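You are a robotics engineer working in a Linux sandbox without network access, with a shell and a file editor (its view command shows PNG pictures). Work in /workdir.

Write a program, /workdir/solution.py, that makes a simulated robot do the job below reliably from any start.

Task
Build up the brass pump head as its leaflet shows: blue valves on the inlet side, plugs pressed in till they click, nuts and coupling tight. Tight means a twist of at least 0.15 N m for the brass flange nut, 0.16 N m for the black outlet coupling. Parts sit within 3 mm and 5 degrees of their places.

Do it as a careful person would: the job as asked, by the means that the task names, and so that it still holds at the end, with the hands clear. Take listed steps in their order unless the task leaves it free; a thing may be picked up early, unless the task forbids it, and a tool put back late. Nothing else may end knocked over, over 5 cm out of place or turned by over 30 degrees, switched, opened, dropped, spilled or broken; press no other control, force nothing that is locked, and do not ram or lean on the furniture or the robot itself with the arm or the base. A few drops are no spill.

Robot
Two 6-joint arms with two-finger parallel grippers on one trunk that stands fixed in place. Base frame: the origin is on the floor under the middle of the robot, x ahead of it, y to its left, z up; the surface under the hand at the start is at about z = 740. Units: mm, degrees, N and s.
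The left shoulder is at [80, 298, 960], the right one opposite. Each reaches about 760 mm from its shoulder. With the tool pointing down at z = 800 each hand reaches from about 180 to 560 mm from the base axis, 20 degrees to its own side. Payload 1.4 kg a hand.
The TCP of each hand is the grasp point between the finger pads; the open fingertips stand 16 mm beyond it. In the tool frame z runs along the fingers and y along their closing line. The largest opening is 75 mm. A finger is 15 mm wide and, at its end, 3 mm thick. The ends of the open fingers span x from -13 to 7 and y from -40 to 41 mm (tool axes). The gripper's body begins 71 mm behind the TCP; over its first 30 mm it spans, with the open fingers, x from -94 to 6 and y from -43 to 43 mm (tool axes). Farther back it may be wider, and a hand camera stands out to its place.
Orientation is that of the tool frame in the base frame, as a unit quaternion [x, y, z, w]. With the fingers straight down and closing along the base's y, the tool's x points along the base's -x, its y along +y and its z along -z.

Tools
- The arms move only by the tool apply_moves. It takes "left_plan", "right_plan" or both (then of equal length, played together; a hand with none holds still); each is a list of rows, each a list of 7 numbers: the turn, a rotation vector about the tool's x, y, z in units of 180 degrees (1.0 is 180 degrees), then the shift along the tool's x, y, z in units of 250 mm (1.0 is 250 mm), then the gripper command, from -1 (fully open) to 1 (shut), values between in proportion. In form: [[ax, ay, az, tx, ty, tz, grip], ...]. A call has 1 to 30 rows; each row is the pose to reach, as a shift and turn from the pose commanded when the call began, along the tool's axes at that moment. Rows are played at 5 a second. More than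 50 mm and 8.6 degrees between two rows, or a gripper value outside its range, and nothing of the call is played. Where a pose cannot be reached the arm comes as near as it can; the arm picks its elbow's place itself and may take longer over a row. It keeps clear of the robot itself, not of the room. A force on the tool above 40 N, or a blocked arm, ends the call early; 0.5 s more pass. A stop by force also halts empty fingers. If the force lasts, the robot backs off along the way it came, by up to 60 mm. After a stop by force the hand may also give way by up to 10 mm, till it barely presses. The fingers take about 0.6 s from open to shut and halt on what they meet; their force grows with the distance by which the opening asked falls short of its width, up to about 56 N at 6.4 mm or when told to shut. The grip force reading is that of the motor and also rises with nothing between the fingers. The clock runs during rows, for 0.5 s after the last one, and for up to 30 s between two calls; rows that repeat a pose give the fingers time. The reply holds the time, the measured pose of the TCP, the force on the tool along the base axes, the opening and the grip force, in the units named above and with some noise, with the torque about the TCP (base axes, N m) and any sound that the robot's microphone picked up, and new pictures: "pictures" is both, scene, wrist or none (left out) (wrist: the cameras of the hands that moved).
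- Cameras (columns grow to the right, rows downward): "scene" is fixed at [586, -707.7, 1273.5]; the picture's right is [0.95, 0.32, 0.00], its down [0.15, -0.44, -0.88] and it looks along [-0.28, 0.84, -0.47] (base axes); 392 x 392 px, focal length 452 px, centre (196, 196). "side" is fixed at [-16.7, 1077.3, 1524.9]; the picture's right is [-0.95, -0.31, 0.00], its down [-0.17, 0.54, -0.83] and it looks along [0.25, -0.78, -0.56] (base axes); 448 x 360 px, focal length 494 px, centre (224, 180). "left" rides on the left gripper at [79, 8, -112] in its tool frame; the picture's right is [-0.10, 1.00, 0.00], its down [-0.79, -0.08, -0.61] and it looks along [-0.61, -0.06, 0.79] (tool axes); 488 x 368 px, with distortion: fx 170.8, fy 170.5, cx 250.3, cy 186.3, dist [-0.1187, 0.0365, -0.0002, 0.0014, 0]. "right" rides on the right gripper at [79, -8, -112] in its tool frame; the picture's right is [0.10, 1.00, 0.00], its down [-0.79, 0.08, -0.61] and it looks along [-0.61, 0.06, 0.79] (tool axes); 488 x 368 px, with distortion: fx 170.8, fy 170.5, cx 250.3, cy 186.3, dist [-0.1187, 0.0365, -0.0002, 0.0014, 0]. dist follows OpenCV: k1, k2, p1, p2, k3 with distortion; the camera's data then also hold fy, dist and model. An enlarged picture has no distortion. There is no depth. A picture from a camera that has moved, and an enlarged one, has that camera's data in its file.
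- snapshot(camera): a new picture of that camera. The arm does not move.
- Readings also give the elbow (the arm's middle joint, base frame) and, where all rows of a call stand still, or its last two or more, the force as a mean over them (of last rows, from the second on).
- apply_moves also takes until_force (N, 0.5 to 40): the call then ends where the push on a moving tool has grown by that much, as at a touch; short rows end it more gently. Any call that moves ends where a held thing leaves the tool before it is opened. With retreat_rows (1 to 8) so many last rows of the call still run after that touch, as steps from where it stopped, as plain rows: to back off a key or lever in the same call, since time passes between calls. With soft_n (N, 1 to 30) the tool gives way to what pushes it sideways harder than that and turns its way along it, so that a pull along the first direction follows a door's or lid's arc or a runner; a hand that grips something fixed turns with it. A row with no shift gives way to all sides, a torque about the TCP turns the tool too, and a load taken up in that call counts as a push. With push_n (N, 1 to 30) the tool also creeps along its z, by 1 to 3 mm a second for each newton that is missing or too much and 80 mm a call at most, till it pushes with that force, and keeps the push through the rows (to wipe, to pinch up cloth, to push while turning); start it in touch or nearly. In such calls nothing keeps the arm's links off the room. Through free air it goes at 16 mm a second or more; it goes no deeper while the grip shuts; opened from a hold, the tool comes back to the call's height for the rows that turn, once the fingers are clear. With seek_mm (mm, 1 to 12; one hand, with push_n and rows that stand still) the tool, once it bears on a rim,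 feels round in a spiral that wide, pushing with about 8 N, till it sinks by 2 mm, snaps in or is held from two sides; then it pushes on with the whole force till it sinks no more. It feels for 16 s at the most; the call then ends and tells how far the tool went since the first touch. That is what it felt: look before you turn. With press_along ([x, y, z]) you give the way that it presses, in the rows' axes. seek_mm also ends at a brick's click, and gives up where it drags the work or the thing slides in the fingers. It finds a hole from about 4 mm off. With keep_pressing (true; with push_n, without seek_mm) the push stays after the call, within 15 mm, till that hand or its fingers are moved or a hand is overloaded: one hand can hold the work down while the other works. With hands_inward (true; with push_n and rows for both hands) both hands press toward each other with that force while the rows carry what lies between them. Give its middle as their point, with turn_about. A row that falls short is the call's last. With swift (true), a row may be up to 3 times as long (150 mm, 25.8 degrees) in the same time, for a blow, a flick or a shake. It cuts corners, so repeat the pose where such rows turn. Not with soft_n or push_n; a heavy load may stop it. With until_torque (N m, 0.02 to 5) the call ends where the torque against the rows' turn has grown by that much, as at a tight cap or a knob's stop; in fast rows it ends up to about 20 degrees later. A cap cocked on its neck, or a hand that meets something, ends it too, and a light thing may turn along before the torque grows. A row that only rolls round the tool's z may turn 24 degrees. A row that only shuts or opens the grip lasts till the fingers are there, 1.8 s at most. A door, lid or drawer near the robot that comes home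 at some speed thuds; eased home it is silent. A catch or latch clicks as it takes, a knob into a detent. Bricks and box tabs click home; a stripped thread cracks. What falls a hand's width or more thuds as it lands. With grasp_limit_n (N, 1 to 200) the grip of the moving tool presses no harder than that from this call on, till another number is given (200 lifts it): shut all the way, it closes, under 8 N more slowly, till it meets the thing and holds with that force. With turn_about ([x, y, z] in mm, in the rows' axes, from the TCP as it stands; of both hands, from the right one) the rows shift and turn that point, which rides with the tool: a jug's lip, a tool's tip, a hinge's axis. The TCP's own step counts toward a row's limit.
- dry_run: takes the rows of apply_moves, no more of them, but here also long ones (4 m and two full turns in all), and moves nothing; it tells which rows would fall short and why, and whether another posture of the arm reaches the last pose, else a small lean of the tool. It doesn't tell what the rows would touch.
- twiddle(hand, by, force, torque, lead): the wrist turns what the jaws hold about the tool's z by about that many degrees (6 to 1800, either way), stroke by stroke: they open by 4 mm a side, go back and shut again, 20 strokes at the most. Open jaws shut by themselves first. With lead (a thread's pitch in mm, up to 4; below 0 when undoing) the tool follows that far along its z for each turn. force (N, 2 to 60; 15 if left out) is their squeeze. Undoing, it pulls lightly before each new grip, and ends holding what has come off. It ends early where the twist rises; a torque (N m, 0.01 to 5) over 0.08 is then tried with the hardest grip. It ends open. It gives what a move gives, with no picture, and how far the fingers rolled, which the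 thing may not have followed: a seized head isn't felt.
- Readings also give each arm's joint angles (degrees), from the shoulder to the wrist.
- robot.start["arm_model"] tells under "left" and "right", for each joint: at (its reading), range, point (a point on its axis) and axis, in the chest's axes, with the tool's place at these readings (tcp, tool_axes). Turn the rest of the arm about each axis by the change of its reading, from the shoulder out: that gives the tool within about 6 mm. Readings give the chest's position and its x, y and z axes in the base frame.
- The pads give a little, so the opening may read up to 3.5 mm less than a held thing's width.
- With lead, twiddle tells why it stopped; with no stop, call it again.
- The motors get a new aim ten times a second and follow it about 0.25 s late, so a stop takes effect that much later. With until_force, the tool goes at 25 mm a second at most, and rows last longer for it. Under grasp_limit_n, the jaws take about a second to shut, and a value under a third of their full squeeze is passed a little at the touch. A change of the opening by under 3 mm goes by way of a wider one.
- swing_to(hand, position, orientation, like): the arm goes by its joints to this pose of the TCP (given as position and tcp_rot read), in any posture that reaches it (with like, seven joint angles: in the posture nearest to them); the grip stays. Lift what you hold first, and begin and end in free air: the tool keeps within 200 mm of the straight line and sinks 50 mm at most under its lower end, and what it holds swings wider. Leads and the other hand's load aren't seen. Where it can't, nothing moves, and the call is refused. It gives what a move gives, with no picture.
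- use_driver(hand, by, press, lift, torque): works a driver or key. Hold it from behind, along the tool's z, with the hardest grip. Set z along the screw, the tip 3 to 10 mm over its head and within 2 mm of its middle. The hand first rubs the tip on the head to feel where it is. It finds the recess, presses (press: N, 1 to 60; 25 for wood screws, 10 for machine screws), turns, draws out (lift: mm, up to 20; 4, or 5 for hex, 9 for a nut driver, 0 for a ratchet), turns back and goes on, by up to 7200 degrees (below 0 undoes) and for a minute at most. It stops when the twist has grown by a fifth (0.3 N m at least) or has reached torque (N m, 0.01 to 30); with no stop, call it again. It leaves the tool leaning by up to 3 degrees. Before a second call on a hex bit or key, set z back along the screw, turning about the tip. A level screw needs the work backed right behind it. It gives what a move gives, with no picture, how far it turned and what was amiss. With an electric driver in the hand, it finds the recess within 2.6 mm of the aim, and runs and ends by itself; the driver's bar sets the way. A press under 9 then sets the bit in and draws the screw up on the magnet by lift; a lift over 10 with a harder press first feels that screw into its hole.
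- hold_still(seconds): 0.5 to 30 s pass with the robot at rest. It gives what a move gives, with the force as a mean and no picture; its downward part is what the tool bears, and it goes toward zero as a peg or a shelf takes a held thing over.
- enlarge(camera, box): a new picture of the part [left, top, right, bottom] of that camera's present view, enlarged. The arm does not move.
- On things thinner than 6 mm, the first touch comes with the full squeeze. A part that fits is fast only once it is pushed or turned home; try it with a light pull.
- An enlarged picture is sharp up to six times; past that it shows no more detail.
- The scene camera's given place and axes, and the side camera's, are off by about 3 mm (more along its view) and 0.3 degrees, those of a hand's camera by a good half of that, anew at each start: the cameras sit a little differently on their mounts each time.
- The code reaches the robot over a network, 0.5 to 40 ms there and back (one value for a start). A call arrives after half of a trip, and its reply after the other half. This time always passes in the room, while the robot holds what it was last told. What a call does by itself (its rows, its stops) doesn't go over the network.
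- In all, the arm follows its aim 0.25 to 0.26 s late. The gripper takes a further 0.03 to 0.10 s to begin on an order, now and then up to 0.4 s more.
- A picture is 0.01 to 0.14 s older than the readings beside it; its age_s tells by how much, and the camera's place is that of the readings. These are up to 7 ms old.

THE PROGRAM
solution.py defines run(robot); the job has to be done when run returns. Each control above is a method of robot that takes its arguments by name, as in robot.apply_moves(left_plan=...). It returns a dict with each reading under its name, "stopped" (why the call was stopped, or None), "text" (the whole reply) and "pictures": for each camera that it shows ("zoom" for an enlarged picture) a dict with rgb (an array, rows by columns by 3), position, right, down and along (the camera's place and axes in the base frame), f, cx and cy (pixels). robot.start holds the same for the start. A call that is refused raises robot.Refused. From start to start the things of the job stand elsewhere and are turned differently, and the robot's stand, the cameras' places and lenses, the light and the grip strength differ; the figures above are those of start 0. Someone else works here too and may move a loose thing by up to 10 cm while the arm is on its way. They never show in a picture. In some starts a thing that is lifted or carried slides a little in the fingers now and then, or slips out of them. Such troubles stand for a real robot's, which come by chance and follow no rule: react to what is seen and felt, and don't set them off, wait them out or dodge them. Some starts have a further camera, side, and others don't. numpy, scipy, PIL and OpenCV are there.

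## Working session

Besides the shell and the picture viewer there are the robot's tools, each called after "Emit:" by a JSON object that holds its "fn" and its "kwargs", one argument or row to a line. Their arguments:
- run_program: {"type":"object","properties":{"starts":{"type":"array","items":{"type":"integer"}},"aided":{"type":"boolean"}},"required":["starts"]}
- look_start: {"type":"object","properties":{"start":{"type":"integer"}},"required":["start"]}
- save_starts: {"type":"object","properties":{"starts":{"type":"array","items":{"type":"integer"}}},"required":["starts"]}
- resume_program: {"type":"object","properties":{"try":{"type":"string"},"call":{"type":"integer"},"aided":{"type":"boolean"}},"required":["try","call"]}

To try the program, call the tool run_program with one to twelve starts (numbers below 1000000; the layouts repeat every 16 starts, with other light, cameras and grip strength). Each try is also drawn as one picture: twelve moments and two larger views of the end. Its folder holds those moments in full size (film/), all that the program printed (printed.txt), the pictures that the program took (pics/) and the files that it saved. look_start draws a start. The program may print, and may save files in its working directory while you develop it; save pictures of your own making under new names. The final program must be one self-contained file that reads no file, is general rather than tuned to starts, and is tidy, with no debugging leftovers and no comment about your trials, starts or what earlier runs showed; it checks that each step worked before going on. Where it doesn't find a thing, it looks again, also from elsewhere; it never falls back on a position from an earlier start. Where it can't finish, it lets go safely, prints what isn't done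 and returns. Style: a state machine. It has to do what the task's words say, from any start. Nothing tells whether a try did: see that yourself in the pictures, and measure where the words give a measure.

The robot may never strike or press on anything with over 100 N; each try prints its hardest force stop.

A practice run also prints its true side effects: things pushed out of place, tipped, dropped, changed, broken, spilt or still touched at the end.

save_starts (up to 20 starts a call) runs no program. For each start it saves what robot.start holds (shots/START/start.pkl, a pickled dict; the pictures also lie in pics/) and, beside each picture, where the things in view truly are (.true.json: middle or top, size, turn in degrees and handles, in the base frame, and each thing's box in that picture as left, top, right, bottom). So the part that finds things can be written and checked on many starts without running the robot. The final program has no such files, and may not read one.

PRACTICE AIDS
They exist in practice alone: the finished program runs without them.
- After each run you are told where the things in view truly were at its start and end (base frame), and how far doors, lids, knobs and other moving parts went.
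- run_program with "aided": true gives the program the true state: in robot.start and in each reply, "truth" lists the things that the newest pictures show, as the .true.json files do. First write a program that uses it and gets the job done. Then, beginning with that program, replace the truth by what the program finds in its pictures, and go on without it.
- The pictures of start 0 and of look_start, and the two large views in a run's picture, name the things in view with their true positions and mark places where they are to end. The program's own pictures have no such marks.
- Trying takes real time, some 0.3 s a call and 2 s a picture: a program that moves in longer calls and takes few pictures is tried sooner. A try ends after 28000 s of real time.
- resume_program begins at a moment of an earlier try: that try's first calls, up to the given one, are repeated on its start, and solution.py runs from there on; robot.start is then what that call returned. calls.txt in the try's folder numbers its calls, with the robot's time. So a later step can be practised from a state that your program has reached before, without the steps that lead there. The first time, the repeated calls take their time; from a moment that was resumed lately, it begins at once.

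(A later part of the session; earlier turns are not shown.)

```bash
cd /workdir; cat src/h_plan.py
```

```text
# ----------------------------------------------------------------------------------------------
# Planning: poses of the tool are tried by the hundred, and rated for reach and room
# ----------------------------------------------------------------------------------------------

PAD = Pose((0, 0, TIP - 5))    # the point between the fingertips that is put on a part
HOVER = 45.0
RACK = 12.0    # the height of the bars on which the covers lie
LEANS = np.array([-36, -24, -12, 0, 10, 20, 30, 40, 50]) * DEG
FLATTEST = 54 * DEG    # the lean at which the hand's camera just clears the mat
HEEL = np.array([-7, 0, TIP])    # the back corner of the fingertips
ARCHES = [size * DEG * np.array(arch) for size in (0, 3, 6, 10, 15, 20, 27, 35)
          for arch in ((0, -1, 0, 1, 0, 0), (0, -0.6, -0.8, 1.1, 0, 0), (0, 0.2, -1.5, 0.8, 0, 0))][2:]


def tool_turn(heading, lean, side=0.0):
    """The fingers point down, but for a lean towards the heading and one across it."""
    return spin(Z, heading) @ spin(X, side + 0 * lean) @ spin(Y, math.pi - lean)


def dip(lean):
    """How far the fingertips reach below the pad's point."""
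    return 7 * abs(np.sin(lean)) + 5 * np.cos(lean)


def upright_grip(kind, heading, lean):
    """The tool's pose on an upright part, counted from the middle of its base."""
    return Pose(np.multiply.outer(kind.tip + dip(lean), Z)) @ tool_turn(heading, lean) @ PAD.inv


def bite(cover, tools):
    """How far the higher of the two fingertips reaches below the top of a cover."""
    tips = [cover.pose.inv @ tools @ np.array([(-7, y, TIP), (7, y, TIP)]) for y in (-15, 15)]
    return COVER.height - np.array(tips)[..., 2].min(-1).max(0)


def cover_grips(bench, part):
    """Poses in which the tool can take a cover, with a cost for each; its rack may hold up the fingertips."""
    heading, along, lean, side = combinations(part.heading + np.array([-90, 90]) * DEG, np.linspace(-22, 22, 9),
                                              LEANS[1:-1], np.array([0, -7, 7, -14, 14, -20, 20]) * DEG)
    turned, pads = tool_turn(heading, lean, side), part.pose @ (COVER.middle + np.outer(along, Y))
    closing = turned.R[:, :, 1]
    askew = np.arcsin(abs(closing @ part.pose.up))
    sunk = np.minimum(pads[:, 2] - MAT_Z - 0.8 - dip(lean) - 25 * abs(np.sin(side)), 5)
    tools = Pose(pads - sunk[:, None] * (Z - closing * closing[:, 2:])) @ turned @ PAD.inv
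    beside = tools @ np.transpose(combinations((-12, 0, 7), (-29, 29), [TIP]))
    held_up = np.where(bench.clutter(beside)[0] < 4, MAT_Z + RACK - beside[..., 2], 0).max(1).clip(0)
    depth = bite(part, tools.shifted(np.outer(held_up, Z)))
    cost = 3 * lean ** 2 + 8 * askew + abs(along) / 15 + np.maximum(7 - depth, 0)
    return tools, np.where((depth > 2.5) & (askew < 24 * DEG), cost, np.inf)


def grips(part):
    """Poses in which the tool can take any other part, with a cost for each."""
    kind = part.kind
    sides = 2 if part.lying else kind.sides
    heading, lean = combinations(part.heading * (sides != ROUND) + np.arange(sides) * 2 * math.pi / sides,
                                 np.r_[LEANS, FLATTEST])
    if part.lying:
        point = part.pose @ (Z * min(kind.tip + 7, kind.shape.height - 4))
        height = np.maximum(point[2], MAT_Z + 2 + dip(lean))
    else:
        point, tip = part.middle, kind.tip if part.upright else max(3, kind.shape.height - 17)
        height = point[2] - kind.shape.middle[2] + dip(lean) + tip
    tools = Pose(point * (X + Y) + np.outer(height, Z)) @ tool_turn(heading, lean) @ PAD.inv
    return tools, abs(lean) + 4 * (lean == FLATTEST)


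def slides(kind, held):
    """Where a part may have got to between the fingers: guesses, each with its covariance."""
    if kind is not COVERS:
        by_nipple = [held @ Pose((kind.tip + 10 - kind.shape.height) * Z)] * (kind is COUPLINGS)
        return [(guess, spread_about(guess, PAD, [3, 0.6, 3], [0.7, 6, 0.7])) for guess in [held] + by_nipple]
    pivot = Pose(held @ kind.shape.middle, held.R)
    guesses = [pivot @ spin(axis, angle * DEG) @ pivot.inv @ held
               for axis, angle in ((X, 0), (X, -12), (X, 12), (Y, -24), (Y, 24))]
    return [(guess, spread_about(guess, pivot, [0.8, 4, 4], [4, 4, 1.2])) for guess in guesses]


def way_off(tools):
    """How fingers leave what is between them: along their pads, upwards, and outwards near the stand."""
    way = Z + np.multiply.outer(np.clip((STAND_FRONT + 50 - tools.p[..., 0]) / 55, 0, 1), X)
    return way - tools.R[..., 1] * (way * tools.R[..., 1]).sum(-1, keepdims=True)


def posture_cost(q):
    """Grows towards the ends of the joints' ranges, and above all as the arm comes straight."""
    cost = (2 * np.exp(-slack(q).clip(0) / (6 * DEG)) + 3 * np.exp((35 * DEG - q[..., ELBOW]) / (12 * DEG))
            + q[..., SIDE] ** 2)
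    return np.where((slack(q) > 2.5 * DEG) & (q[..., ELBOW] > 33 * DEG), cost, np.inf)


def rate(bench, arm, tools, opening, rises, but=None, way=Z):
    """The cost of each pose in a stack, also when it is raised along way; inf where it can't be had."""
    q = np.array([arm.calibration.joints(tools.shifted(rise * way)) for rise in rises])
    cost = posture_cost(q).max(0)
    for level in q:
        k = np.flatnonzero(np.isfinite(cost))
        if len(k):
            centres, radii = arm_balls(arm, level[k], opening)
            known, clutter, mat = bench.gaps(centres, radii, but)
            clutter += 12 * (but is not None and but.kind is COVERS)    # its rack may be touched
            nearest = np.minimum(np.minimum(known, clutter).clip(-5), np.where(radii > 4, mat, FAR).clip(0))
            cost[k] += (np.sqrt(radii) * np.exp(-nearest / (2 + radii / 8))).sum(1) / 3
            cost[k[(np.minimum(known, mat) < 0.3 + radii / 8).any(1) | ~allowed(arm, level[k], opening)]] = np.inf
    return cost


def best_landing(bench, arm, kind, tools, rise, extra=0.0):
    """Of these poses for letting go of a part, the best and its cost."""
    cost = rate(bench, arm, tools, kind.width + 10, (0, rise / 2, rise)) + extra
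    cost += 0.2 * abs(arm.calibration.joints(tools)[:, ROLL]) + 0.5 * (math.pi - tools.tilt)
    return tools[cost.argmin()], cost.min()


def best_seating(bench, arm, kind, held, place):
    """The tool's best pose with a held part at its seat, and the cost."""
    sides = 2 if kind is COVERS else ROUND
    tools = bench.seat(kind, place) @ spin(Z, np.arange(sides) * 2 * math.pi / sides) @ held.inv
    deepest = kind.seat - 1.5 if kind is PLUGS else kind.entered
    tool, cost = best_landing(bench, arm, kind, tools.shifted((deepest - kind.seat) * Z), kind.rim - deepest + 35)
    return tool.shifted((kind.seat - deepest) * Z), cost


def best_set_down(bench, arm, kind, held):
    """The tool's best pose for standing a held part on the mat, or else for laying it there, and the cost."""
    spots = bench.free_spots(kind.widest / 2 + 28)
    if not len(spots):
        return None, math.inf
    handy = abs(norm((spots - arm.chain.foot)[:, :2], axis=1) - 360) + 0.4 * norm(spots - bench.head.p, axis=1)
    spot, heading, tilt, off = combinations(np.argsort(handy)[:40 if kind is COVERS else 12:2],
                                            np.arange(0, 360, 30) * DEG,
                                            np.array([0] if kind is COVERS else [0, -90, 90]) * DEG,
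                                            [0] if kind is COVERS else np.linspace(-0.44, 0.44, 5))
    turned = tool_turn(heading, math.atan2(-held.up[0], -held.up[2]) + tilt + off * kind.toppling)
    fingertips = np.concatenate(gripper_pieces(kind.width)[:2]) + 2 * Z
    lowest = (turned @ np.r_[held @ kind.shape.corners, fingertips])[..., 2].min(1)
    tools = turned.shifted(spots[spot] - (turned @ held @ kind.shape.middle) * (X + Y) - np.outer(lowest, Z))
    top_outwards = ((turned @ held).up * unit(spots[spot] - arm.chain.foot)).sum(1)
    roomy = bench.room(tools @ kind.load(held)[:, :3]).min(1) > kind.widest / 2 + 10
    return best_landing(bench, arm, kind, tools, HOVER,
                        np.where(roomy, 7 * abs(off) + (tilt != 0) * (40 + 3 * top_outwards), np.inf))


@dataclass
class Plan:
    arm: Arm
    part: Part
    tool: Pose
    opening: float
    cost: float
    track: np.ndarray = None    # where a dragged part is led, counted from where it is met

    @property
    def hover(self):
        return self.tool.shifted(HOVER * way_off(self.tool))


def plan_pick(bench, arms, part, onward, spurned):
    """The best way to take a part, or None.

    onward(arm, held) is the cost of what follows; poses like the spurned ones are avoided.
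    """
    opening, plans = max(part.kind.width, part.kind.widest - 4) + 13, []
    tools, own_cost = cover_grips(bench, part) if part.kind is COVERS else grips(part)
    failures = sum(norm(tools.twist_to(tool) * np.repeat([1, 1 / DEG], 3), axis=1) < 18 for tool in spurned)
    own_cost = own_cost + np.where(failures < 3, 5 * failures, np.inf)
    for arm in arms:
        cost = own_cost + rate(bench, arm, tools, opening, (0, 15, HOVER), part, way_off(tools))
        cost += 0.5 * np.sqrt(abs(arm.calibration.joints(tools.shifted(HOVER * Z)) - arm.q).max(1))
        tried = set()
        for k in np.argsort(cost)[:np.isfinite(cost).sum()]:
            held = tools[k].inv @ part.pose
            hold = tuple(np.round(held.up, 1))
            if hold not in tried and len(tried) < 50 and all(cost[k] + 2 < plan.cost for plan in plans):
                tried.add(hold)
                plans.append(Plan(arm, part, tools[k], opening, cost[k] + onward(arm, held)))
    return cheapest(plans)


def cheapest(plans):
    return min((plan for plan in plans if math.isfinite(plan.cost)), key=lambda plan: plan.cost, default=None)


def trail(track, axis):
    """Points along a cover, for each point of a track along which it is dragged by one hole."""
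    tail, points = track[0] - 112 * axis, []
    for hole in track:
        axis = unit(hole - tail)
        tail = hole - 112 * axis
        points.append(hole - np.outer(np.linspace(0, 2 * STUD_Y, 9), axis))
    return np.array(points)


def dragged_cost(bench, arm, part, points, onward):
    """The cost of taking a cover and of what follows, once it lies on the mat along these points."""
    along = points[0] - points[-1]
    pose = Pose(points.mean(0) * (X + Y) + MAT_Z * Z) @ spin(Z, math.atan2(-along[0], along[1]))
    tools, cost = cover_grips(bench, Part(COVERS, pose))
    cost += rate(bench, arm, tools, COVERS.width + 13, (0, HOVER), part, way_off(tools))
    return min((cost[k] + onward(arm, tools[k].inv @ pose) for k in np.argsort(cost)[:8] if math.isfinite(cost[k])),
               default=math.inf)


def hooks(bench, arms, part, hole):
    """The best few plans for putting a corner of the shut fingers into a cover's hole."""
    heading, lean, roll = np.radians(combinations((-90, -30, 0, 30, 90), (-22, -30, -37, -45), (0, -30, 30, -55, 55)))
    tools = Pose(hole) @ tool_turn(heading, lean) @ spin(Z, roll) @ Pose(-HEEL - np.outer(2 * np.sign(roll), Y))
    for arm in arms:
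        down, above = (rate(bench, arm, tools.shifted(shift), 0, (0, HOVER), part, way_off(tools))
                       for shift in (0, 7 * Z - 4 * X))
        cost = np.maximum(down, above) / 4 + heading ** 2 + 4 * lean ** 2 + 4 * abs(roll)
        yield from (Plan(arm, part, tools[k], 0, cost[k]) for k in np.argsort(cost)[:6] if math.isfinite(cost[k]))


def plan_drag(bench, arms, part, onward):
    """How a fingertip in one of its holes can drag a cover to where it can be taken; or None."""
    share, plans = np.linspace(0, 1, 13), []
    for end in (-1, 1):
        axis, hole = unit(end * part.pose.R[:, 1] * (X + Y)), part.pose @ (0, end * STUD_Y, COVER.height)
        starts = list(hooks(bench, arms, part, hole))
        for ahead, aside in zip(*combinations((70, 120, 170, 220), (-100, -70, -40, 0, 40, 70, 100))):
            track = (np.outer(share, ahead * axis) + np.outer(share ** 3, aside * np.cross(Z, axis))
                     + np.outer(np.minimum(3 * share, 1), (MAT_Z + COVER.height - hole[2]) * Z))
            swept = trail(hole + track, axis)
            tight = (bench.room(swept, part) - 16).clip(-20, 0)
            before, after = np.maximum(STAND_FRONT + 58 - swept[[0, -1], 4, 0], 0)
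            cost = ahead / 100 - tight.mean() * 4 - tight[-1].sum() / 3 + after / 3 + 20 * (after > before)
            if cost > 45 or not starts or any(cost > plan.cost for plan in plans):
                continue
            lies = swept[norm(track - track[-1], axis=1) > 15][-1]    # the soft arm ends a little short
            cost += min(18, *(dragged_cost(bench, arm, part, lies, onward) for arm in arms))
            for start in starts:
                reach = rate(bench, start.arm, start.tool.shifted(track), 0, (0, HOVER), part, way_off(start.tool))
                plans.append(Plan(start.arm, part, start.tool, 0, start.cost + cost + reach.max() / 2, track))
    return cheapest(plans)


def plan_rake(bench, arms, part):
    """How the fingers, laid aslant over a part that is too far off, can rake it nearer; or None."""
    top, plans = np.r_[part.middle[:2], (part.pose @ part.kind.shape.corners)[:, 2].max()], []
    swing, slant, roll, beyond = combinations(np.arange(-36, 37, 6) * DEG, np.arange(48, 73, 4) * DEG,
                                              np.outer((-1, 1), (50, 58, 66, 74, 82, 100)).ravel() * DEG, (-3, 1, 5, 9))
    corner = Pose(np.c_[7 * np.sign(np.cos(roll)), -3 * np.sign(roll), TIP + 0 * roll])
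    for arm in arms:
        outward = math.atan2(*(top - arm.chain.foot)[1::-1])
        tools = (Pose(top + np.outer(beyond, spin(Z, outward) @ X))
                 @ tool_turn(outward + swing, slant) @ spin(Z, roll) @ corner.inv)
        own_cost = rate(bench, arm, tools, 0, (0, HOVER), part, way_off(tools)) + 2 * abs(swing) - 3 * beyond
        best = np.argsort(own_cost)[:60]
        for askew, length in zip(*combinations(np.array([-30, -15, 0, 15, 30]) * DEG, (25, 50, 75))):
            way, along = spin(Z, outward + askew) @ -X, np.linspace(0, length, 7)
            tight = (bench.room(top + np.outer(along, way), part) - part.kind.widest / 2 - 8).clip(-20, 0)
            level, slipped = (rate(bench, arm, tools[best].shifted(-drop * Z), 0, along[::2], part, way)
                              for drop in (0, 8))
            taking = rate(bench, arm, grips(part)[0], part.kind.widest + 9, (length - 14, length), part, way).min()
            cost = (own_cost[best] + level + np.minimum(slipped, 12) + min(taking, 12)
                    + 4 * abs(askew) - length / 10 - tight.sum())
            plans.append(Plan(arm, part, tools[best[cost.argmin()]], 0, cost.min(), np.outer(along, way)))
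    return cheapest(plans)


@dataclass
class Strokes:
    """How a part is screwed on: with this lean, from the first heading clockwise to the last."""
    arm: Arm
    kind: Kind
    lean: float
    first: float
    last: float
    cost: float

    def heading(self, tool):
        middle = (self.first + self.last) / 2
        return middle + wrap(math.atan2(-tool.R[0, 1], tool.R[1, 1]) - middle)

    def start(self, part):
        """The heading near the first at which the pads meet the part's flats."""
        return self.first + 8 * DEG - (self.first + 8 * DEG - part.yaw) % (2 * math.pi / self.kind.sides)

    def tool(self, part, heading):
        return upright_grip(self.kind, heading, self.lean).shifted(part.p + 1.1 * Z)


def plan_strokes(bench, arms, kind, place):
    """The best strokes on a part at its place, or None."""
    base, thread, plans = bench.seat(kind, place).p, kind.entered - kind.seat, []
    for arm in arms:
        headings = math.atan2(*(base - arm.chain.foot)[1::-1]) + np.arange(130, -131, -5) * DEG
        for lean in LEANS[LEANS >= 0]:
            tools = upright_grip(kind, headings, lean).shifted(base)
            cost = rate(bench, arm, tools, kind.widest + 9, (0, thread, thread + 31))
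            for length in (6, 12, 18, 24, 36) if kind.sides == ROUND else (12, 24, 36):
                spans = np.lib.stride_tricks.sliding_window_view(cost, length + 1).mean(1)
                k = spans.argmin()
                plans.append(Strokes(arm, kind, lean, headings[k], headings[k + length],
                                     spans[k] + 2 * lean + 40 / length + 0.3 * arm.resting))
    return cheapest(plans)


def vantages(bench, arm, kind, place):
    """Poses of the tool from which its camera looks aslant at a place, the handiest first."""
    heading, lean = combinations(np.arange(0, 360, 45) * DEG, np.array([0, 20, 40]) * DEG)
    above = bench.seat(kind, place).p + (kind.rim - kind.seat + 32) * Z
    tools = upright_grip(kind, heading + lean, lean).shifted(above)
    cost = rate(bench, arm, tools, arm.width, (0,)) + 2 * abs(arm.calibration.joints(tools) - arm.q).max(1)
    return [tools[k] for k in np.argsort(cost)[:3] if math.isfinite(cost[k])]


def lookout(bench, arm, point):
    """The cost and the posture of looking down on a point of the mat from well above all things."""
    heading, lean, out = combinations(np.arange(-90, 91, 15) * DEG, np.arange(-10, 51, 10) * DEG, (0, 40, 80))
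    outward = math.atan2(*(point - arm.chain.foot)[1::-1])
    tools = (Pose(point + np.outer(out, X)) @ tool_turn(outward + heading, lean)
             @ Pose(np.outer(-215 / np.cos(lean), Z) - 20 * X))
    behind = point - 35 * X
    cost = (rate(bench, arm, tools, OPEN, (0,)) / 4 + abs(lean) + 0.2 * abs(heading) + out / 100
            + 2 * np.isfinite(STAND.cast(behind, unit(tools @ arm.mount.p - behind))[0]))
    return cost.min() + norm(point - arm.chain.foot) / 2000, arm.calibration.joints(tools[cost.argmin()])


def travel(bench, arm, goal, load, others):
    """Goes to a posture over the lowest arch that keeps clear of all on the bench and of these other parts."""
    share = np.linspace(0, 1, 41)[:, None]
    direct = arm.q + (goal - arm.q) * share ** 2 * (3 - 2 * share)
    best, least = None, -6.0
    for arch in ARCHES:
        path = np.clip(direct + arch * np.sin(math.pi * share).clip(0) ** 0.7, LOWEST + 2 * DEG, HIGHEST - 2 * DEG)
        centres, radii = arm_balls(arm, path, max(arm.width, arm.opening), load)
        gaps = np.min([*bench.gaps(centres, radii),
                       *(part.kind.shape.gaps(part.pose.inv @ centres, radii) for part in others)], 0)
        spare = (gaps - np.minimum(np.minimum(gaps[0] + 80 * share, gaps[-1] + 80 - 80 * share) - 4, 16)).min()
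        spare -= 4 * (not allowed(arm, path[3:-3], max(arm.width, arm.opening)).all())
        if spare > least:
            best, least = path, spare
        if spare >= 0:
            break
    if best is None:
        raise Mishap(f"the {arm.side} arm finds no clear way")
    arm.follow(best, rest=1)
```

```bash
cd /workdir; cat src/e_room.py src/f_parts.py src/g_bench.py src/i_skills.py
```

```text
# ----------------------------------------------------------------------------------------------
# The robot's own body: its stand as a shape, and an arm as a cloud of balls (x, y, z, radius)
# ----------------------------------------------------------------------------------------------

STAND_FRONT = 163.0
STAND = Shape([box(BLACK, -65, STAND_FRONT, -436, 436, 804, 857), Round(BLACK, 857, 1500, 45)]
              + [Round(BLACK, 857, 1020, 65, at=(60, y)) for y in (-300, 300)])


def ball_row(a, b, count, radius):
    return np.c_[np.linspace(a, b, count), np.full(count, radius)]


FINGER_BALLS = np.concatenate([
    ball_row((7 - r, r, z), (back + r, r, z), count, r)
    for z, back, r, count in ((14.5, -8, 1.5, 4), (10.5, -12, 1.8, 5), (6, -17, 2.3, 5), (1, -22, 2.7, 5),
                              (-5, -28, 3.2, 6), (-12, -35, 4, 6), (-21, -45, 5.2, 6), (-32, -58, 7, 6),
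                              (-45, -74, 9.5, 6), (-62, -96, 11, 6))])
HAND_BALLS = np.concatenate(
    [ball_row((-8, y, -85), (-80, y, -85), 4, 15) for y in (-29, 0, 29)]
    + [ball_row((-44, 0, -115), (-44, 0, -180), 3, 34), ball_row((0, 0, -122), (66, 0, -126), 5, 10),
       ball_row((88, -6, -126), (88, 6, -126), 2, 15)])
NO_LOAD = np.zeros((0, 4))


def hand_balls(width):
    return np.concatenate([(FINGER_BALLS + [0, width / 2, 0, 0]) * [1, side, 1, 1] for side in (-1, 1)] + [HAND_BALLS])


def arm_balls(arm, q, width, load=NO_LOAD):
    """Centres for each of a stack of postures, and radii; load has more balls in the tool's frame."""
    hand = np.r_[hand_balls(width), load]
    _, axes, points = arm.chain.frames(q)
    links = np.concatenate([np.linspace(points[:, ELBOW], points[:, PITCH], 6, axis=1),
                            (points[:, SIDE] - 52 * axes[:, SIDE])[:, None]], 1)
    return np.concatenate([arm.calibration.pose(q) @ hand[:, :3], links], 1), np.r_[hand[:, 3], [42] * 7]


def allowed(arm, q, width):
    """Which postures the robot lets its hand take so near the stand; it goes by its readings."""
    hand = hand_balls(width)
    return STAND.gaps(arm.chain.pose(q) @ hand[:, :3], hand[:, 3] * np.where(hand[:, 3] < 12, 1.55, 1)).min(1) > 3.5
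# ----------------------------------------------------------------------------------------------
# The parts, the leaflet's steps, and telling one part from another
# ----------------------------------------------------------------------------------------------


@dataclass(eq=False)
class Kind:
    name: str
    shape: Shape
    stuffs: tuple    # what it mostly looks like
    width: float     # between the pads
    tip: float       # the fingertips stay this far above its base
    sides: int       # from how many directions it can be gripped
    rim: float       # height of its base over the mat where it meets the head,
    entered: float   # where it is safely in,
    seat: float      # and where it is home
    places: list
    weight: float = 0.0
    twist: float = 0.0    # N m at which it is tight, if it is screwed on
    pitch: float = 0.0

    @property
    def widest(self):
        return np.ptp(self.shape.corners[:, 0])

    @property
    def toppling(self):
        """The tilt from which the part falls over rather than back on its base."""
        corners = self.shape.corners
        return math.atan2(corners[corners[:, 2] < 1, 0].max(), 0.6 * self.shape.height)

    def load(self, held):
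        """Balls round the part where the hand holds it."""
        radius = math.hypot(self.widest, self.shape.height) / 2
        reach = Y * max(self.shape.corners[:, 1].max() - radius, 0)
        return ball_row(held @ (self.shape.middle - reach), held @ (self.shape.middle + reach),
                        1 + round(2 * reach[1] / radius), radius)


ROUND = 24
BLUE_VALVES = Kind("blue valve", BLUE_VALVE, (BLUE,), 14, 17, ROUND, 56, 43, 34, PORTS[:3])
RED_VALVES = Kind("red valve", RED_VALVE, (RED,), 14, 17, ROUND, 56, 43, 34, PORTS[3:])
PLUGS = Kind("plug", PLUG, (STEEL,), 28, 11.5, ROUND, 56, 52, 48, PORTS, 0.6)
COVERS = Kind("cover", COVER, (STEEL, PLATE), 30, 0, 2, 88.5, 74, 68, [(-ROW_X, 0), (ROW_X, 0)], 3.3)
NUTS = Kind("nut", NUT, (BRASS,), 19, 4.5, 6, 88.5, 83.5, 76, STUDS, 0.2, 0.15, 1.25)
JETTERS = Kind("jetter", JETTER, (BRASS,), 16, 16, ROUND, 75.3, 66, 58, [OUTLET])
COUPLINGS = Kind("coupling", COUPLING, (STEEL,), 36, 12, ROUND, 75.3, 67.5, 61.5, [OUTLET], 0.5, 0.16, 1.5)
KINDS = [BLUE_VALVES, RED_VALVES, PLUGS, COVERS, NUTS, JETTERS, COUPLINGS]    # in the leaflet's order


@dataclass(eq=False)
class Part:
    kind: Kind
    pose: Pose
    score: float = 1.0

    @property
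    def middle(self):
        return self.pose @ self.kind.shape.middle

    @property
    def upright(self):
        return self.pose.up[2] > 0.95

    @property
    def lying(self):
        return abs(self.pose.up[2]) < 0.5 and self.kind is not COVERS

    @property
    def look(self):
        """Its shape, coloured as it shows in this pose."""
        plugs = (PLUG, LYING_PLUG, UPTURNED_PLUG)
        return plugs[round(self.pose.tilt / (90 * DEG))] if self.kind is PLUGS else self.kind.shape

    @property
    def heading(self):
        axis = self.pose.up if self.lying else self.pose.R[:, 0]
        return math.atan2(axis[1], axis[0])

    def doubt(self, shift, angle):
        """Covariance of a part at rest whose place is unsure by shift and whose heading by angle."""
        pivot = Pose(self.middle) @ spin(Z, self.heading)
        if self.kind is COVERS:
            return spread_about(self.pose, pivot, [shift, shift, 1.5], [0.7, 0.7 + self.pose.tilt / (4 * DEG), angle])
        if self.lying:
            return spread_about(self.pose, pivot, [shift, shift, 1], [10, 4, angle])
        return spread([shift, shift, 0.3], [0.1, 0.1, angle if self.kind is NUTS else 1])


def resting_parts(kind, point, heading):
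    """The ways in which a part may rest at a point, each with a handicap for being less usual."""
    if kind is COVERS:
        for height, axis, tilt in ((16, X, 0), (4, X, 0), (12, Y, -30), (12, Y, 30), (13, X, -5), (13, X, 5)):
            place = Pose([*point[:2], MAT_Z + height]) @ spin(Z, heading) @ spin(axis, tilt * DEG)
            yield Part(kind, place @ Pose(-kind.shape.middle)), 0.005 * (tilt != 0)
        return
    upturned = -0.06 if kind is PLUGS else 0.05    # an upturned plug also suits the upright one's outline
    lying = [(yaw, tilt, 0.04) for yaw in range(0, 360, 60) for tilt in ((90, 69) if kind is PLUGS else (90,))]
    for yaw, tilt, handicap in [(0, 0, 0), (0, 180, upturned)] + lying:
        pose = Pose(point) @ spin(Z, yaw * DEG) @ spin(Y, tilt * DEG) @ Pose(-kind.shape.middle)
        yield Part(kind, pose.shifted(Z * (MAT_Z - (pose @ kind.shape.corners)[:, 2].min()))), handicap


def seal_contrast(view, points, stuff):
    """How much darker a plug's seal shows than its steel, for probes in the camera's frame."""
    tone = view.tone[view.index(view.pixels(points))[:2]]
    steel, seal = tone[stuff == STEEL], tone[stuff == BLACK]
    return np.median(steel) - np.median(seal) if min(len(steel), len(seal)) > 7 else 0.4


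def match(view, part, shift, angle):
    """The part moved onto its picture and scored by colours and edges, and how unlikely that move is."""
    shape, prior, covariance = part.look, view.pose.inv @ part.pose, part.doubt(shift, angle)
    fit = fit_edges(view, shape, fit_colours(view, shape, prior, covariance, 5, 80)[0], prior, covariance)
    points, stuff = probes(shape, fit.pose)
    score = (colour_scores(view, fit.pose, np.zeros((1, 6)), points, stuff)[0] + fit.support) / 2 * (fit.count >= 40)
    if shape is LYING_PLUG:    # only its seal tells it from any grey block
        score += 0.5 * min(seal_contrast(view, fit.pose @ points, stuff) - 0.5, 0.1)
    return Part(part.kind, view.pose @ fit.pose, score), surprise(prior, covariance, fit.pose)


def identify(view, point, heading, kinds, expected=None):
    """The part that best explains what a picture shows at a point, where one may have been seen lying before."""
    rated = []
    for kind in kinds:
        for guess, handicap in resting_parts(kind, point, heading):
            part, unlikely = match(view, guess, 6, 5 if kind is COVERS else 25)
            rated.append((part.score - handicap - 0.008 * unlikely * (kind is COVERS), part))
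    if expected and expected.lying:
        part = match(view, expected, 3, 4)[0]
        rated.append((part.score, part))
    return max(rated, key=lambda pair: pair[0])[1]
# ----------------------------------------------------------------------------------------------
# The bench: the head as built so far, the loose parts, and a map of where the mat is clear
# ----------------------------------------------------------------------------------------------

CELL = 2.0
LIKELY = 0.56    # the score from which a part is believed in


def level_grid(xs, ys, z):
    return np.stack(np.meshgrid(xs, ys, z), -1)[:, :, 0]


GRID = level_grid(np.arange(-400, 400, CELL), np.arange(-500, 500, CELL), 0.0)


def morph(mask, operation, radius):
    disc = cv2.getStructuringElement(cv2.MORPH_ELLIPSE, (2 * round(radius / CELL) + 1,) * 2)
    return cv2.morphologyEx(mask.astype(np.uint8), operation, disc) > 0


def signed_distance(mask):
    outside, inside = (cv2.distanceTransform(m.astype(np.uint8), cv2.DIST_L2, 5) for m in (~mask, mask))
    return CELL * np.clip(outside - inside, -500, 500)


def find_head(robot, camera):
    """The head's pose from the brass that a camera sees; None if it doesn't show there."""
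    lens = robot.snapshot(camera=camera)["pictures"][camera]
    tint = mat_hue(hues(lens["rgb"]))
    view = View(robot.enlarge(camera=camera, box=[0, 0, *lens["rgb"].shape[1::-1]])["pictures"]["zoom"], tint)
    cells = level_grid(np.arange(200, 800, 4.0), np.arange(-500, 500, 4.0), MAT_Z + 40)
    row, column, shown = view.index(view.pixels(view.pose.inv @ cells))
    brass = cv2.GaussianBlur(view.stuff[row, column, BRASS] * shown, (0, 0), 12, borderType=cv2.BORDER_CONSTANT)
    for _ in range(3):
        peak = cells.reshape(-1, 3)[brass.argmax()]
        brass[norm(cells - peak, axis=2) < 120] = 0
        frame = picture_box(lens, camera_pose(lens).inv @ ball(peak, 190))
        if frame is None:
            continue
        view = View(robot.enlarge(camera=camera, box=frame)["pictures"]["zoom"], tint)
        guesses = (Pose(peak - 40 * Z) @ spin(Z, yaw * DEG) for yaw in range(0, 360, 40))
        fit = max((fit_shape(view, HEAD, *view.expect(guess, spread([20, 20, 0.1], [0.05, 0.05, 15])))
                   for guess in guesses), key=lambda f: f.support)
        if fit.support > 0.62:
            head = view.pose @ fit.pose
            return Pose([*head.p[:2], MAT_Z]) @ spin(Z, head.yaw)
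    return None


class Bench:
    def __init__(self, head):
        self.head, self.built, self.parts, self.failed_grips = head, HEAD, [], []
        self.clear = (head @ GRID)[..., 0] < STAND_FRONT + 20
        self.bare = np.zeros_like(self.clear)
        self.to_low = self.to_tall = signed_distance(self.bare)

    def seat(self, kind, place):
        return self.head @ Pose([*place, kind.seat])

    def build_up(self, fitted):
        added = [solid.moved(np.r_[place, kind.seat]) for kind, place in fitted for solid in kind.shape.solids]
        self.built = Shape(HEAD.solids + added)

    def things(self, but=None):
        return [(STAND, Pose()), (self.built, self.head)] + [(p.kind.shape, p.pose) for p in self.parts if p is not but]

    def sight(self, arm, view):
        """Calibrates the arm on the head as its picture shows it; tells whether that worked."""
        if view is None:
            return False
        fit = fit_shape(view, self.built, *view.expect(self.head, spread(0.05, 0.02)))
        if fit.support < 0.52 or fit.count < 150:
            return False
        arm.learn(view, fit, self.head)
        return True

    def gauge(self, arm, part):
        """Calibrates the arm on a loose part, which rests on the mat even if it has been moved."""
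        arm.settle()
        view, doubt = self.close_view(arm, part.middle, 45), part.doubt(8, 15)
        fit = view and fit_shape(view, part.look, *view.expect(part.pose, doubt))
        note("  gauge", fit and fit.support, fit and (view.pose @ fit.pose).p - part.pose.p)
        if fit and fit.support > 0.6:
            arm.learn(view, fit, part.pose, doubt)
            note("  gauged", (view.pose @ fit.pose).p - part.pose.p)

    def close_view(self, arm, point, radius):
        """An enlarged picture round a point, without what the robot's own stand hides."""
        view = arm.look(ball(point, radius), 60)
        if view is not None:
            ahead = [(x, point[1] + y, 857) for x in (STAND_FRONT - 60, STAND_FRONT) for y in range(-200, 201, 20)]
            ahead = view.pose.inv @ np.array(ahead)
            ahead = ahead[unit(ahead)[:, 2] > 0.2]
            if len(ahead) > 2:
                view.hide(ahead, 0.0)
        return view

    def inspect(self, arm, point, heading, kinds, expected=None):
        """Looks closely at a point and notes the part that lies there, if any."""
        view = self.close_view(arm, point, 115 if COVERS in kinds else 42)
        part = view and identify(view, point, heading, kinds, expected)
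        if not part or part.score < LIKELY - 0.1 * (expected is not None and norm(part.middle - point) < 8):
            return None
        self.parts = [other for other in self.parts if norm(other.middle - part.middle) > 16] + [part]
        return part

    def _covered(self, view, things):
        """The cells that these things hide in a picture."""
        mask, eye = np.zeros(GRID.shape[:2], np.uint8), self.head.inv @ view.pose.p
        for shape, pose in things:
            for solid in shape.solids:
                corners = self.head.inv @ pose @ solid.corners
                if corners[:, 2].max() < eye[2] - 10:
                    cells = (eye + (corners - eye) * eye[2] / (eye[2] - corners[:, 2:]) - GRID[0, 0]) / CELL
                    cv2.fillConvexPoly(mask, cv2.convexHull(np.rint(cells[:, :2]).astype(np.int32)), 1)
        return morph(mask, cv2.MORPH_DILATE, 4)

    def _gone(self, view, part):
        pose = view.pose.inv @ part.pose
        points, stuff = probes(part.look, pose, 200)
        row, column, shown = view.index(view.pixels(pose @ points[(stuff != MAT) & (stuff != ANY)]))
        return (view.stuff[row, column, MAT] * shown).sum() > 0.6 * len(shown)

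    def scan(self, arm, centre, radius):
        """Brings the parts and the map up to date round a point."""
        view = self.close_view(arm, centre, radius)
        if view is None:
            return
        self.parts = [p for p in self.parts if norm(p.middle - centre) > radius or not self._gone(view, p)]
        cells = self.head @ GRID
        row, column, shown = view.index(view.pixels(view.pose.inv @ cells))
        stuff = view.stuff[row, column]
        mat = shown & (stuff[..., MAT] > 0.5)
        odd = shown & ~mat & ~self._covered(view, self.things())
        odd &= ~morph(morph(odd, cv2.MORPH_ERODE, 35), cv2.MORPH_DILATE, 39) & (stuff[..., WOOD] < 0.5)
        count, labels = cv2.connectedComponents(morph(odd, cv2.MORPH_OPEN, 4).astype(np.uint8))
        for blob in (labels == k for k in range(1, count)):
            middle, size, angle = cv2.minAreaRect(cells[blob][:, :2].astype(np.float32))
            point = view.on_level(view.pixels(view.pose.inv @ np.r_[middle, MAT_Z]), MAT_Z + 11)
            look = stuff[blob].mean(0)
            kinds = [k for k in KINDS if (k is COVERS) == (max(size) > 110) and look[list(k.stuffs)].sum() > 0.15]
            if kinds and blob.sum() > 24 and norm(point - centre) < radius:
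                self.inspect(arm, point, (angle + 90 * (size[0] > size[1])) * DEG, kinds)
        self.clear &= ~morph(shown & (stuff[..., WOOD] > 0.5), cv2.MORPH_OPEN, 2)
        self.clear |= mat | self._covered(view, self.things()[1:])
        self.bare |= mat
        self._chart()

    def _chart(self):
        """Whatever isn't clear is taken for low clutter, or for a tall, sloping thing where it is wide."""
        tall = morph(morph(~self.clear, cv2.MORPH_OPEN, 35), cv2.MORPH_DILATE, 16) & ~self.clear
        self.to_tall = signed_distance(morph(tall, cv2.MORPH_CLOSE, 25))
        self.to_low = signed_distance(morph(~self.clear, cv2.MORPH_OPEN, 2))

    def clutter(self, points):
        """How far the low and the tall clutter are from points, seen from above."""
        at = np.rint((self.head.inv @ points - GRID[0, 0])[..., 1::-1] / CELL).astype(int)
        at = tuple(np.moveaxis(np.clip(at, 0, np.array(GRID.shape[:2]) - 1), -1, 0))
        return self.to_low[at], self.to_tall[at]

    def gaps(self, centres, radii, but=None):
        """How far each ball of a stack of clouds is from known things, from clutter and from the mat."""
        known = np.min([shape.gaps(pose.inv @ centres, radii) for shape, pose in self.things(but)], 0)
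        height = centres[..., 2] - MAT_Z
        low, tall = self.clutter(centres)
        clutter = np.minimum(np.maximum(low, height - 14), np.maximum(0.85 * tall + 0.53 * height, height - 170))
        return known, np.minimum(clutter - radii, FAR), height - radii

    def room(self, points, but=None):
        """How far points are from anything on the mat, seen from above."""
        low, tall = self.clutter(points)
        level = (points * (X + Y) + (MAT_Z + 8) * Z).reshape(-1, 1, 3)
        known = np.min([shape.gaps(pose.inv @ level, np.array([FAR])) for shape, pose in self.things(but)[1:]], 0) + FAR
        return np.minimum(np.minimum(low, tall - 30), known.reshape(low.shape))

    def free_spots(self, radius):
        """Points of the mat with nothing within this radius."""
        bare = morph(morph(self.bare, cv2.MORPH_CLOSE, 4), cv2.MORPH_ERODE, radius)
        spots = self.head @ GRID[::12, ::12][bare[::12, ::12]]
        return spots[(self.room(spots) > radius) & (spots[:, 0] > STAND_FRONT + 80)]
# ----------------------------------------------------------------------------------------------
# Fine work with soft, sticky joints
# ----------------------------------------------------------------------------------------------


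def landing_error(arm, held, goal, span):
    """By how much a held part would miss its goal if the shoulder alone lowered it.

    Gives the miss in x, in y and by its heading at the distance span, and how it changes with each joint.
    """
    part = arm.tool @ held
    jacobian = arm.chain.jacobian(arm.q, held.p)
    sinking = np.eye(3) - np.outer(jacobian[:3, SHOULDER], Z) / jacobian[2, SHOULDER]
    return (np.r_[(sinking @ (part.p - goal.p))[:2], span * wrap(part.yaw - goal.yaw, math.pi)],
            np.r_[(sinking @ jacobian[:3])[:2], span * jacobian[5:]])


def trim(arm, held, goal, span, tolerance):
    """Steers a held part over its goal with the wrist; tells whether it got near.

    A joint that has come to rest jumps when it is nudged, so each one backs off and comes up anew.
    """
    joints = np.array([PITCH, SIDE, ROLL] if span else [PITCH, SIDE])
    lead = np.where(abs(arm.lead) > 0.45 * arm.friction, arm.lead, 0.8 * arm.friction)
    for turns_left in range(5, -1, -1):
        miss, change = landing_error(arm, held, goal, span)
        note("  trim", miss, np.degrees(arm.lead))
        if norm(miss) < tolerance or not turns_left or abs(lead[joints]).max() > 3 * DEG:
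            break
        step = np.zeros(6)
        step[joints] = -np.linalg.lstsq(change[:, joints], miss, rcond=None)[0]
        moved = abs(step) * norm(change, axis=0) > 0.5 * tolerance
        aim = np.where(moved, arm.balanced(arm.q + step) + lead, arm.eased)
        back = moved * (2 * lead + np.sign(lead) * (abs(step) + 1.0 * DEG))
        arm.play(aim - np.outer([1, 1, 0.3, 0.15, 0, 0], back))
        lead = np.where(moved, arm.lead, lead)
    return norm(miss) < 3


def sink(arm, point, depth):
    """Lowers a point of the tool by the shoulder alone, while friction holds the other joints."""
    start = arm.eased
    start[SHOULDER] = (arm.balanced(arm.q) + arm.friction)[SHOULDER]
    end = start.copy()
    end[SHOULDER] -= depth / arm.chain.jacobian(arm.q, point)[2, SHOULDER]
    arm.play(start + np.outer([0, 0.3, 0.6, 0.85, 1, 1], end - start))


def press(arm, point, most):
    """Presses down ever harder with a point of the tool, up to a force; tells whether something clicked."""
    for force in range(4, most + 1, 3):
        if not arm.clicked:
            with suppress(Mishap):    # far out, the robot takes this for a blocked arm
                arm.play(np.linspace(arm.aim, arm.bearing_down(arm.q, point, force), 4)[1:])
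            note("  press", force, (arm.tool @ point)[2] - MAT_Z, arm.heard)
    arm.play(np.linspace(arm.aim, arm.eased, 4)[1:])
    return arm.clicked


def bearing_along(arm, tools, point, force):
    """The aims that take the tool through a stack of poses while a point of it presses down."""
    path = arm.calibration.joints(tools)
    ways = np.clip(np.gradient(path, axis=0) / (0.15 * DEG), -1, 1) * (np.arange(6) != SHOULDER)
    return arm.bearing_down(path, point, force) + arm.chain.friction(path) * ways


def sway(arm, point, way):
    """Bears down lightly with a point of the tool, and urges it to and fro."""
    shifts = np.outer(np.r_[np.linspace(0, 12, 7), np.linspace(8, -10, 7), 0], way)
    arm.play(bearing_along(arm, arm.tool.shifted(shifts), point, 2))


def turned_about(tool, pivot, angle):
    """The tool turned clockwise about the upright through pivot."""
    return Pose(pivot) @ spin(Z, -angle) @ Pose(-pivot) @ tool


def stroke(arm, pivot, angle, pitch):
    """Screws on what the fingers hold by an angle, bearing down lightly; tells whether it resisted."""
    angles = np.linspace(0, angle, max(math.ceil(angle / (7.5 * DEG)), 1) + 1)
    tools = turned_about(arm.tool, pivot, angles).shifted(np.outer(-angles * pitch / (2 * math.pi), Z))
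    aims = bearing_along(arm, tools, arm.tool.inv @ pivot, 1.5)
    return any(arm.play(part, until_torque=0.3) or arm.torque[2] > 0.27
               for part in np.array_split(aims, math.ceil(len(aims) / 14)))


def wrench(arm, pivot, angle, torque):
    """Turns what the fingers hold in small steps, by an angle at most; tells whether it came to bear this torque."""
    lead = 3 * DEG
    for _ in range(80):
        before = arm.tool
        arm.play([arm.calibration.joints(turned_about(before, pivot, lead)) + BALANCE] * 2)
        note("  TW", angle / DEG, lead / DEG, arm.width, arm.torque[2], arm.tool.p[2] - pivot[2])
        angle += (arm.tool @ before.inv).yaw
        lead = min(lead + 0.5 * DEG, 5 * DEG)
        if arm.torque[2] >= torque or angle < 0:
            break
    return arm.torque[2] >= torque
```

```bash
cd /workdir; ls; ls tools exp; d=$(ls -d */046_start195 2>/dev/null || find . -maxdepth 3 -name '046_start195'); echo $d; ls $d; cat $d/printed.txt; sed -n 360,400p $d/calls.txt | cut -c1-220; cat dev.py | head -80; cat tools/build.py
```

```text
__pycache__
exp
pics
py
runs
shots
solution.py
src
start0
tools
view
exp:
D2.pkl
D8.pkl
base.py
heads.pkl
kin.py
mov.py
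x0.py
x1.py
x10.py
x11.py
x12.py
x13.py
x14.py
x15.py
x16.py
x17.py
x2.py
x3.py
x4.py
x5.py
x6.py
x7.py
x8.py
x9.py

tools:
ba.py
build.py
covtest.py
d8.py
dev.py
ends.py
hook.py
idtest.py
io_.py
mont.py
nuts.py
parts.py
pick.py
raw.py
show.py
sub.py
runs/046_start195
calls.txt
film
film.png
pics
printed.txt
solution.py
GRASP: the fingers didn't close on the blue valve
INSERT: the left arm was stopped: stopped in row 1 (left hand): the held thing left the tool; the commanded pose is now the measured one
CHECK: the plug isn't in its place
INSERT: the plug doesn't go in
INSERT: the plug doesn't go in
INSERT: the plug doesn't go in
INSERT: the plug doesn't go in
INSERT: the plug doesn't go in
INSERT: the plug doesn't go in
INSERT: the plug doesn't go in
INSERT: the plug doesn't go in
INSERT: the plug doesn't go in
INSERT: the plug doesn't go in
INSERT: the plug doesn't go in
Not done: 2 x plug
Not done: 2 x cover
Not done: 4 x nut
Not done: 1 x jetter
Not done: 1 x coupling
360 576.9 s enlarge
361 580.0 s apply_moves
362 580.0 s enlarge
363 582.5 s apply_moves
364 582.6 s enlarge
365 584.9 s apply_moves
366 586.7 s apply_moves
367 588.4 s apply_moves
368 590.1 s apply_moves
369 591.9 s apply_moves
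370 593.6 s apply_moves
371 597.2 s apply_moves
372 600.7 s apply_moves
373 602.1 s apply_moves
374 603.8 s apply_moves
375 603.9 s enlarge
376 605.2 s apply_moves
377 605.9 s swing_to
378 607.5 s apply_moves
379 608.7 s apply_moves
380 608.8 s enlarge
381 611.1 s apply_moves
382 611.2 s enlarge
383 614.4 s apply_moves
384 614.4 s enlarge
385 617.5 s apply_moves
386 617.5 s enlarge
387 619.6 s apply_moves
388 621.8 s apply_moves
389 621.9 s enlarge
390 622.2 s enlarge
391 622.4 s enlarge
392 623.9 s enlarge
393 626.9 s apply_moves
394 631.6 s apply_moves
395 631.7 s enlarge
396 631.8 s enlarge
397 632.6 s enlarge
398 639.4 s apply_moves
399 640.6 s apply_moves
400 643.4 s apply_moves
"""python3 tools/build.py [final] [exp/foo.py] [RUN:CALL to resume from a snapshot]  -> solution.py   (final strips note()/peek() statements)"""
import sys,glob,pickle,zlib,base64,ast
args=sys.argv[1:]; final='final' in args
files=sorted(glob.glob('/workdir/src/[a-z]_*.py'))+[a for a in args if a.endswith('.py')]
text='\n\n\n'.join(open(f).read().strip('\n') for f in files)+'\n'
if final:
    drop=set()
    for n in ast.walk(ast.parse(text)):
        if isinstance(n,ast.Expr) and isinstance(n.value,ast.Call) and getattr(n.value.func,'id','') in('note','peek'): drop|=set(range(n.lineno,n.end_lineno+1))
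    text=''.join(l for k,l in enumerate(text.splitlines(True),1) if k not in drop)
else:
    res='None'
    for a in args:
        if ':' in a:
            r,c=a.split(':'); st,S=pickle.load(open(glob.glob(f'/workdir/runs/{r}*')[0]+'/snaps.pkl','rb'))
            res='pickle.loads(zlib.decompress(base64.b64decode(%r)))'%base64.b64encode(zlib.compress(pickle.dumps(dict(S[int(c)],start=st))))
    text+='\n\n'+open('/workdir/tools/hook.py').read()+'RESUME='+res+'\n'
open('/workdir/solution.py','w').write(text); compile(text,'solution.py','exec'); print('built',args,text.count('\n'))cat: dev.py: No such file or directory
```

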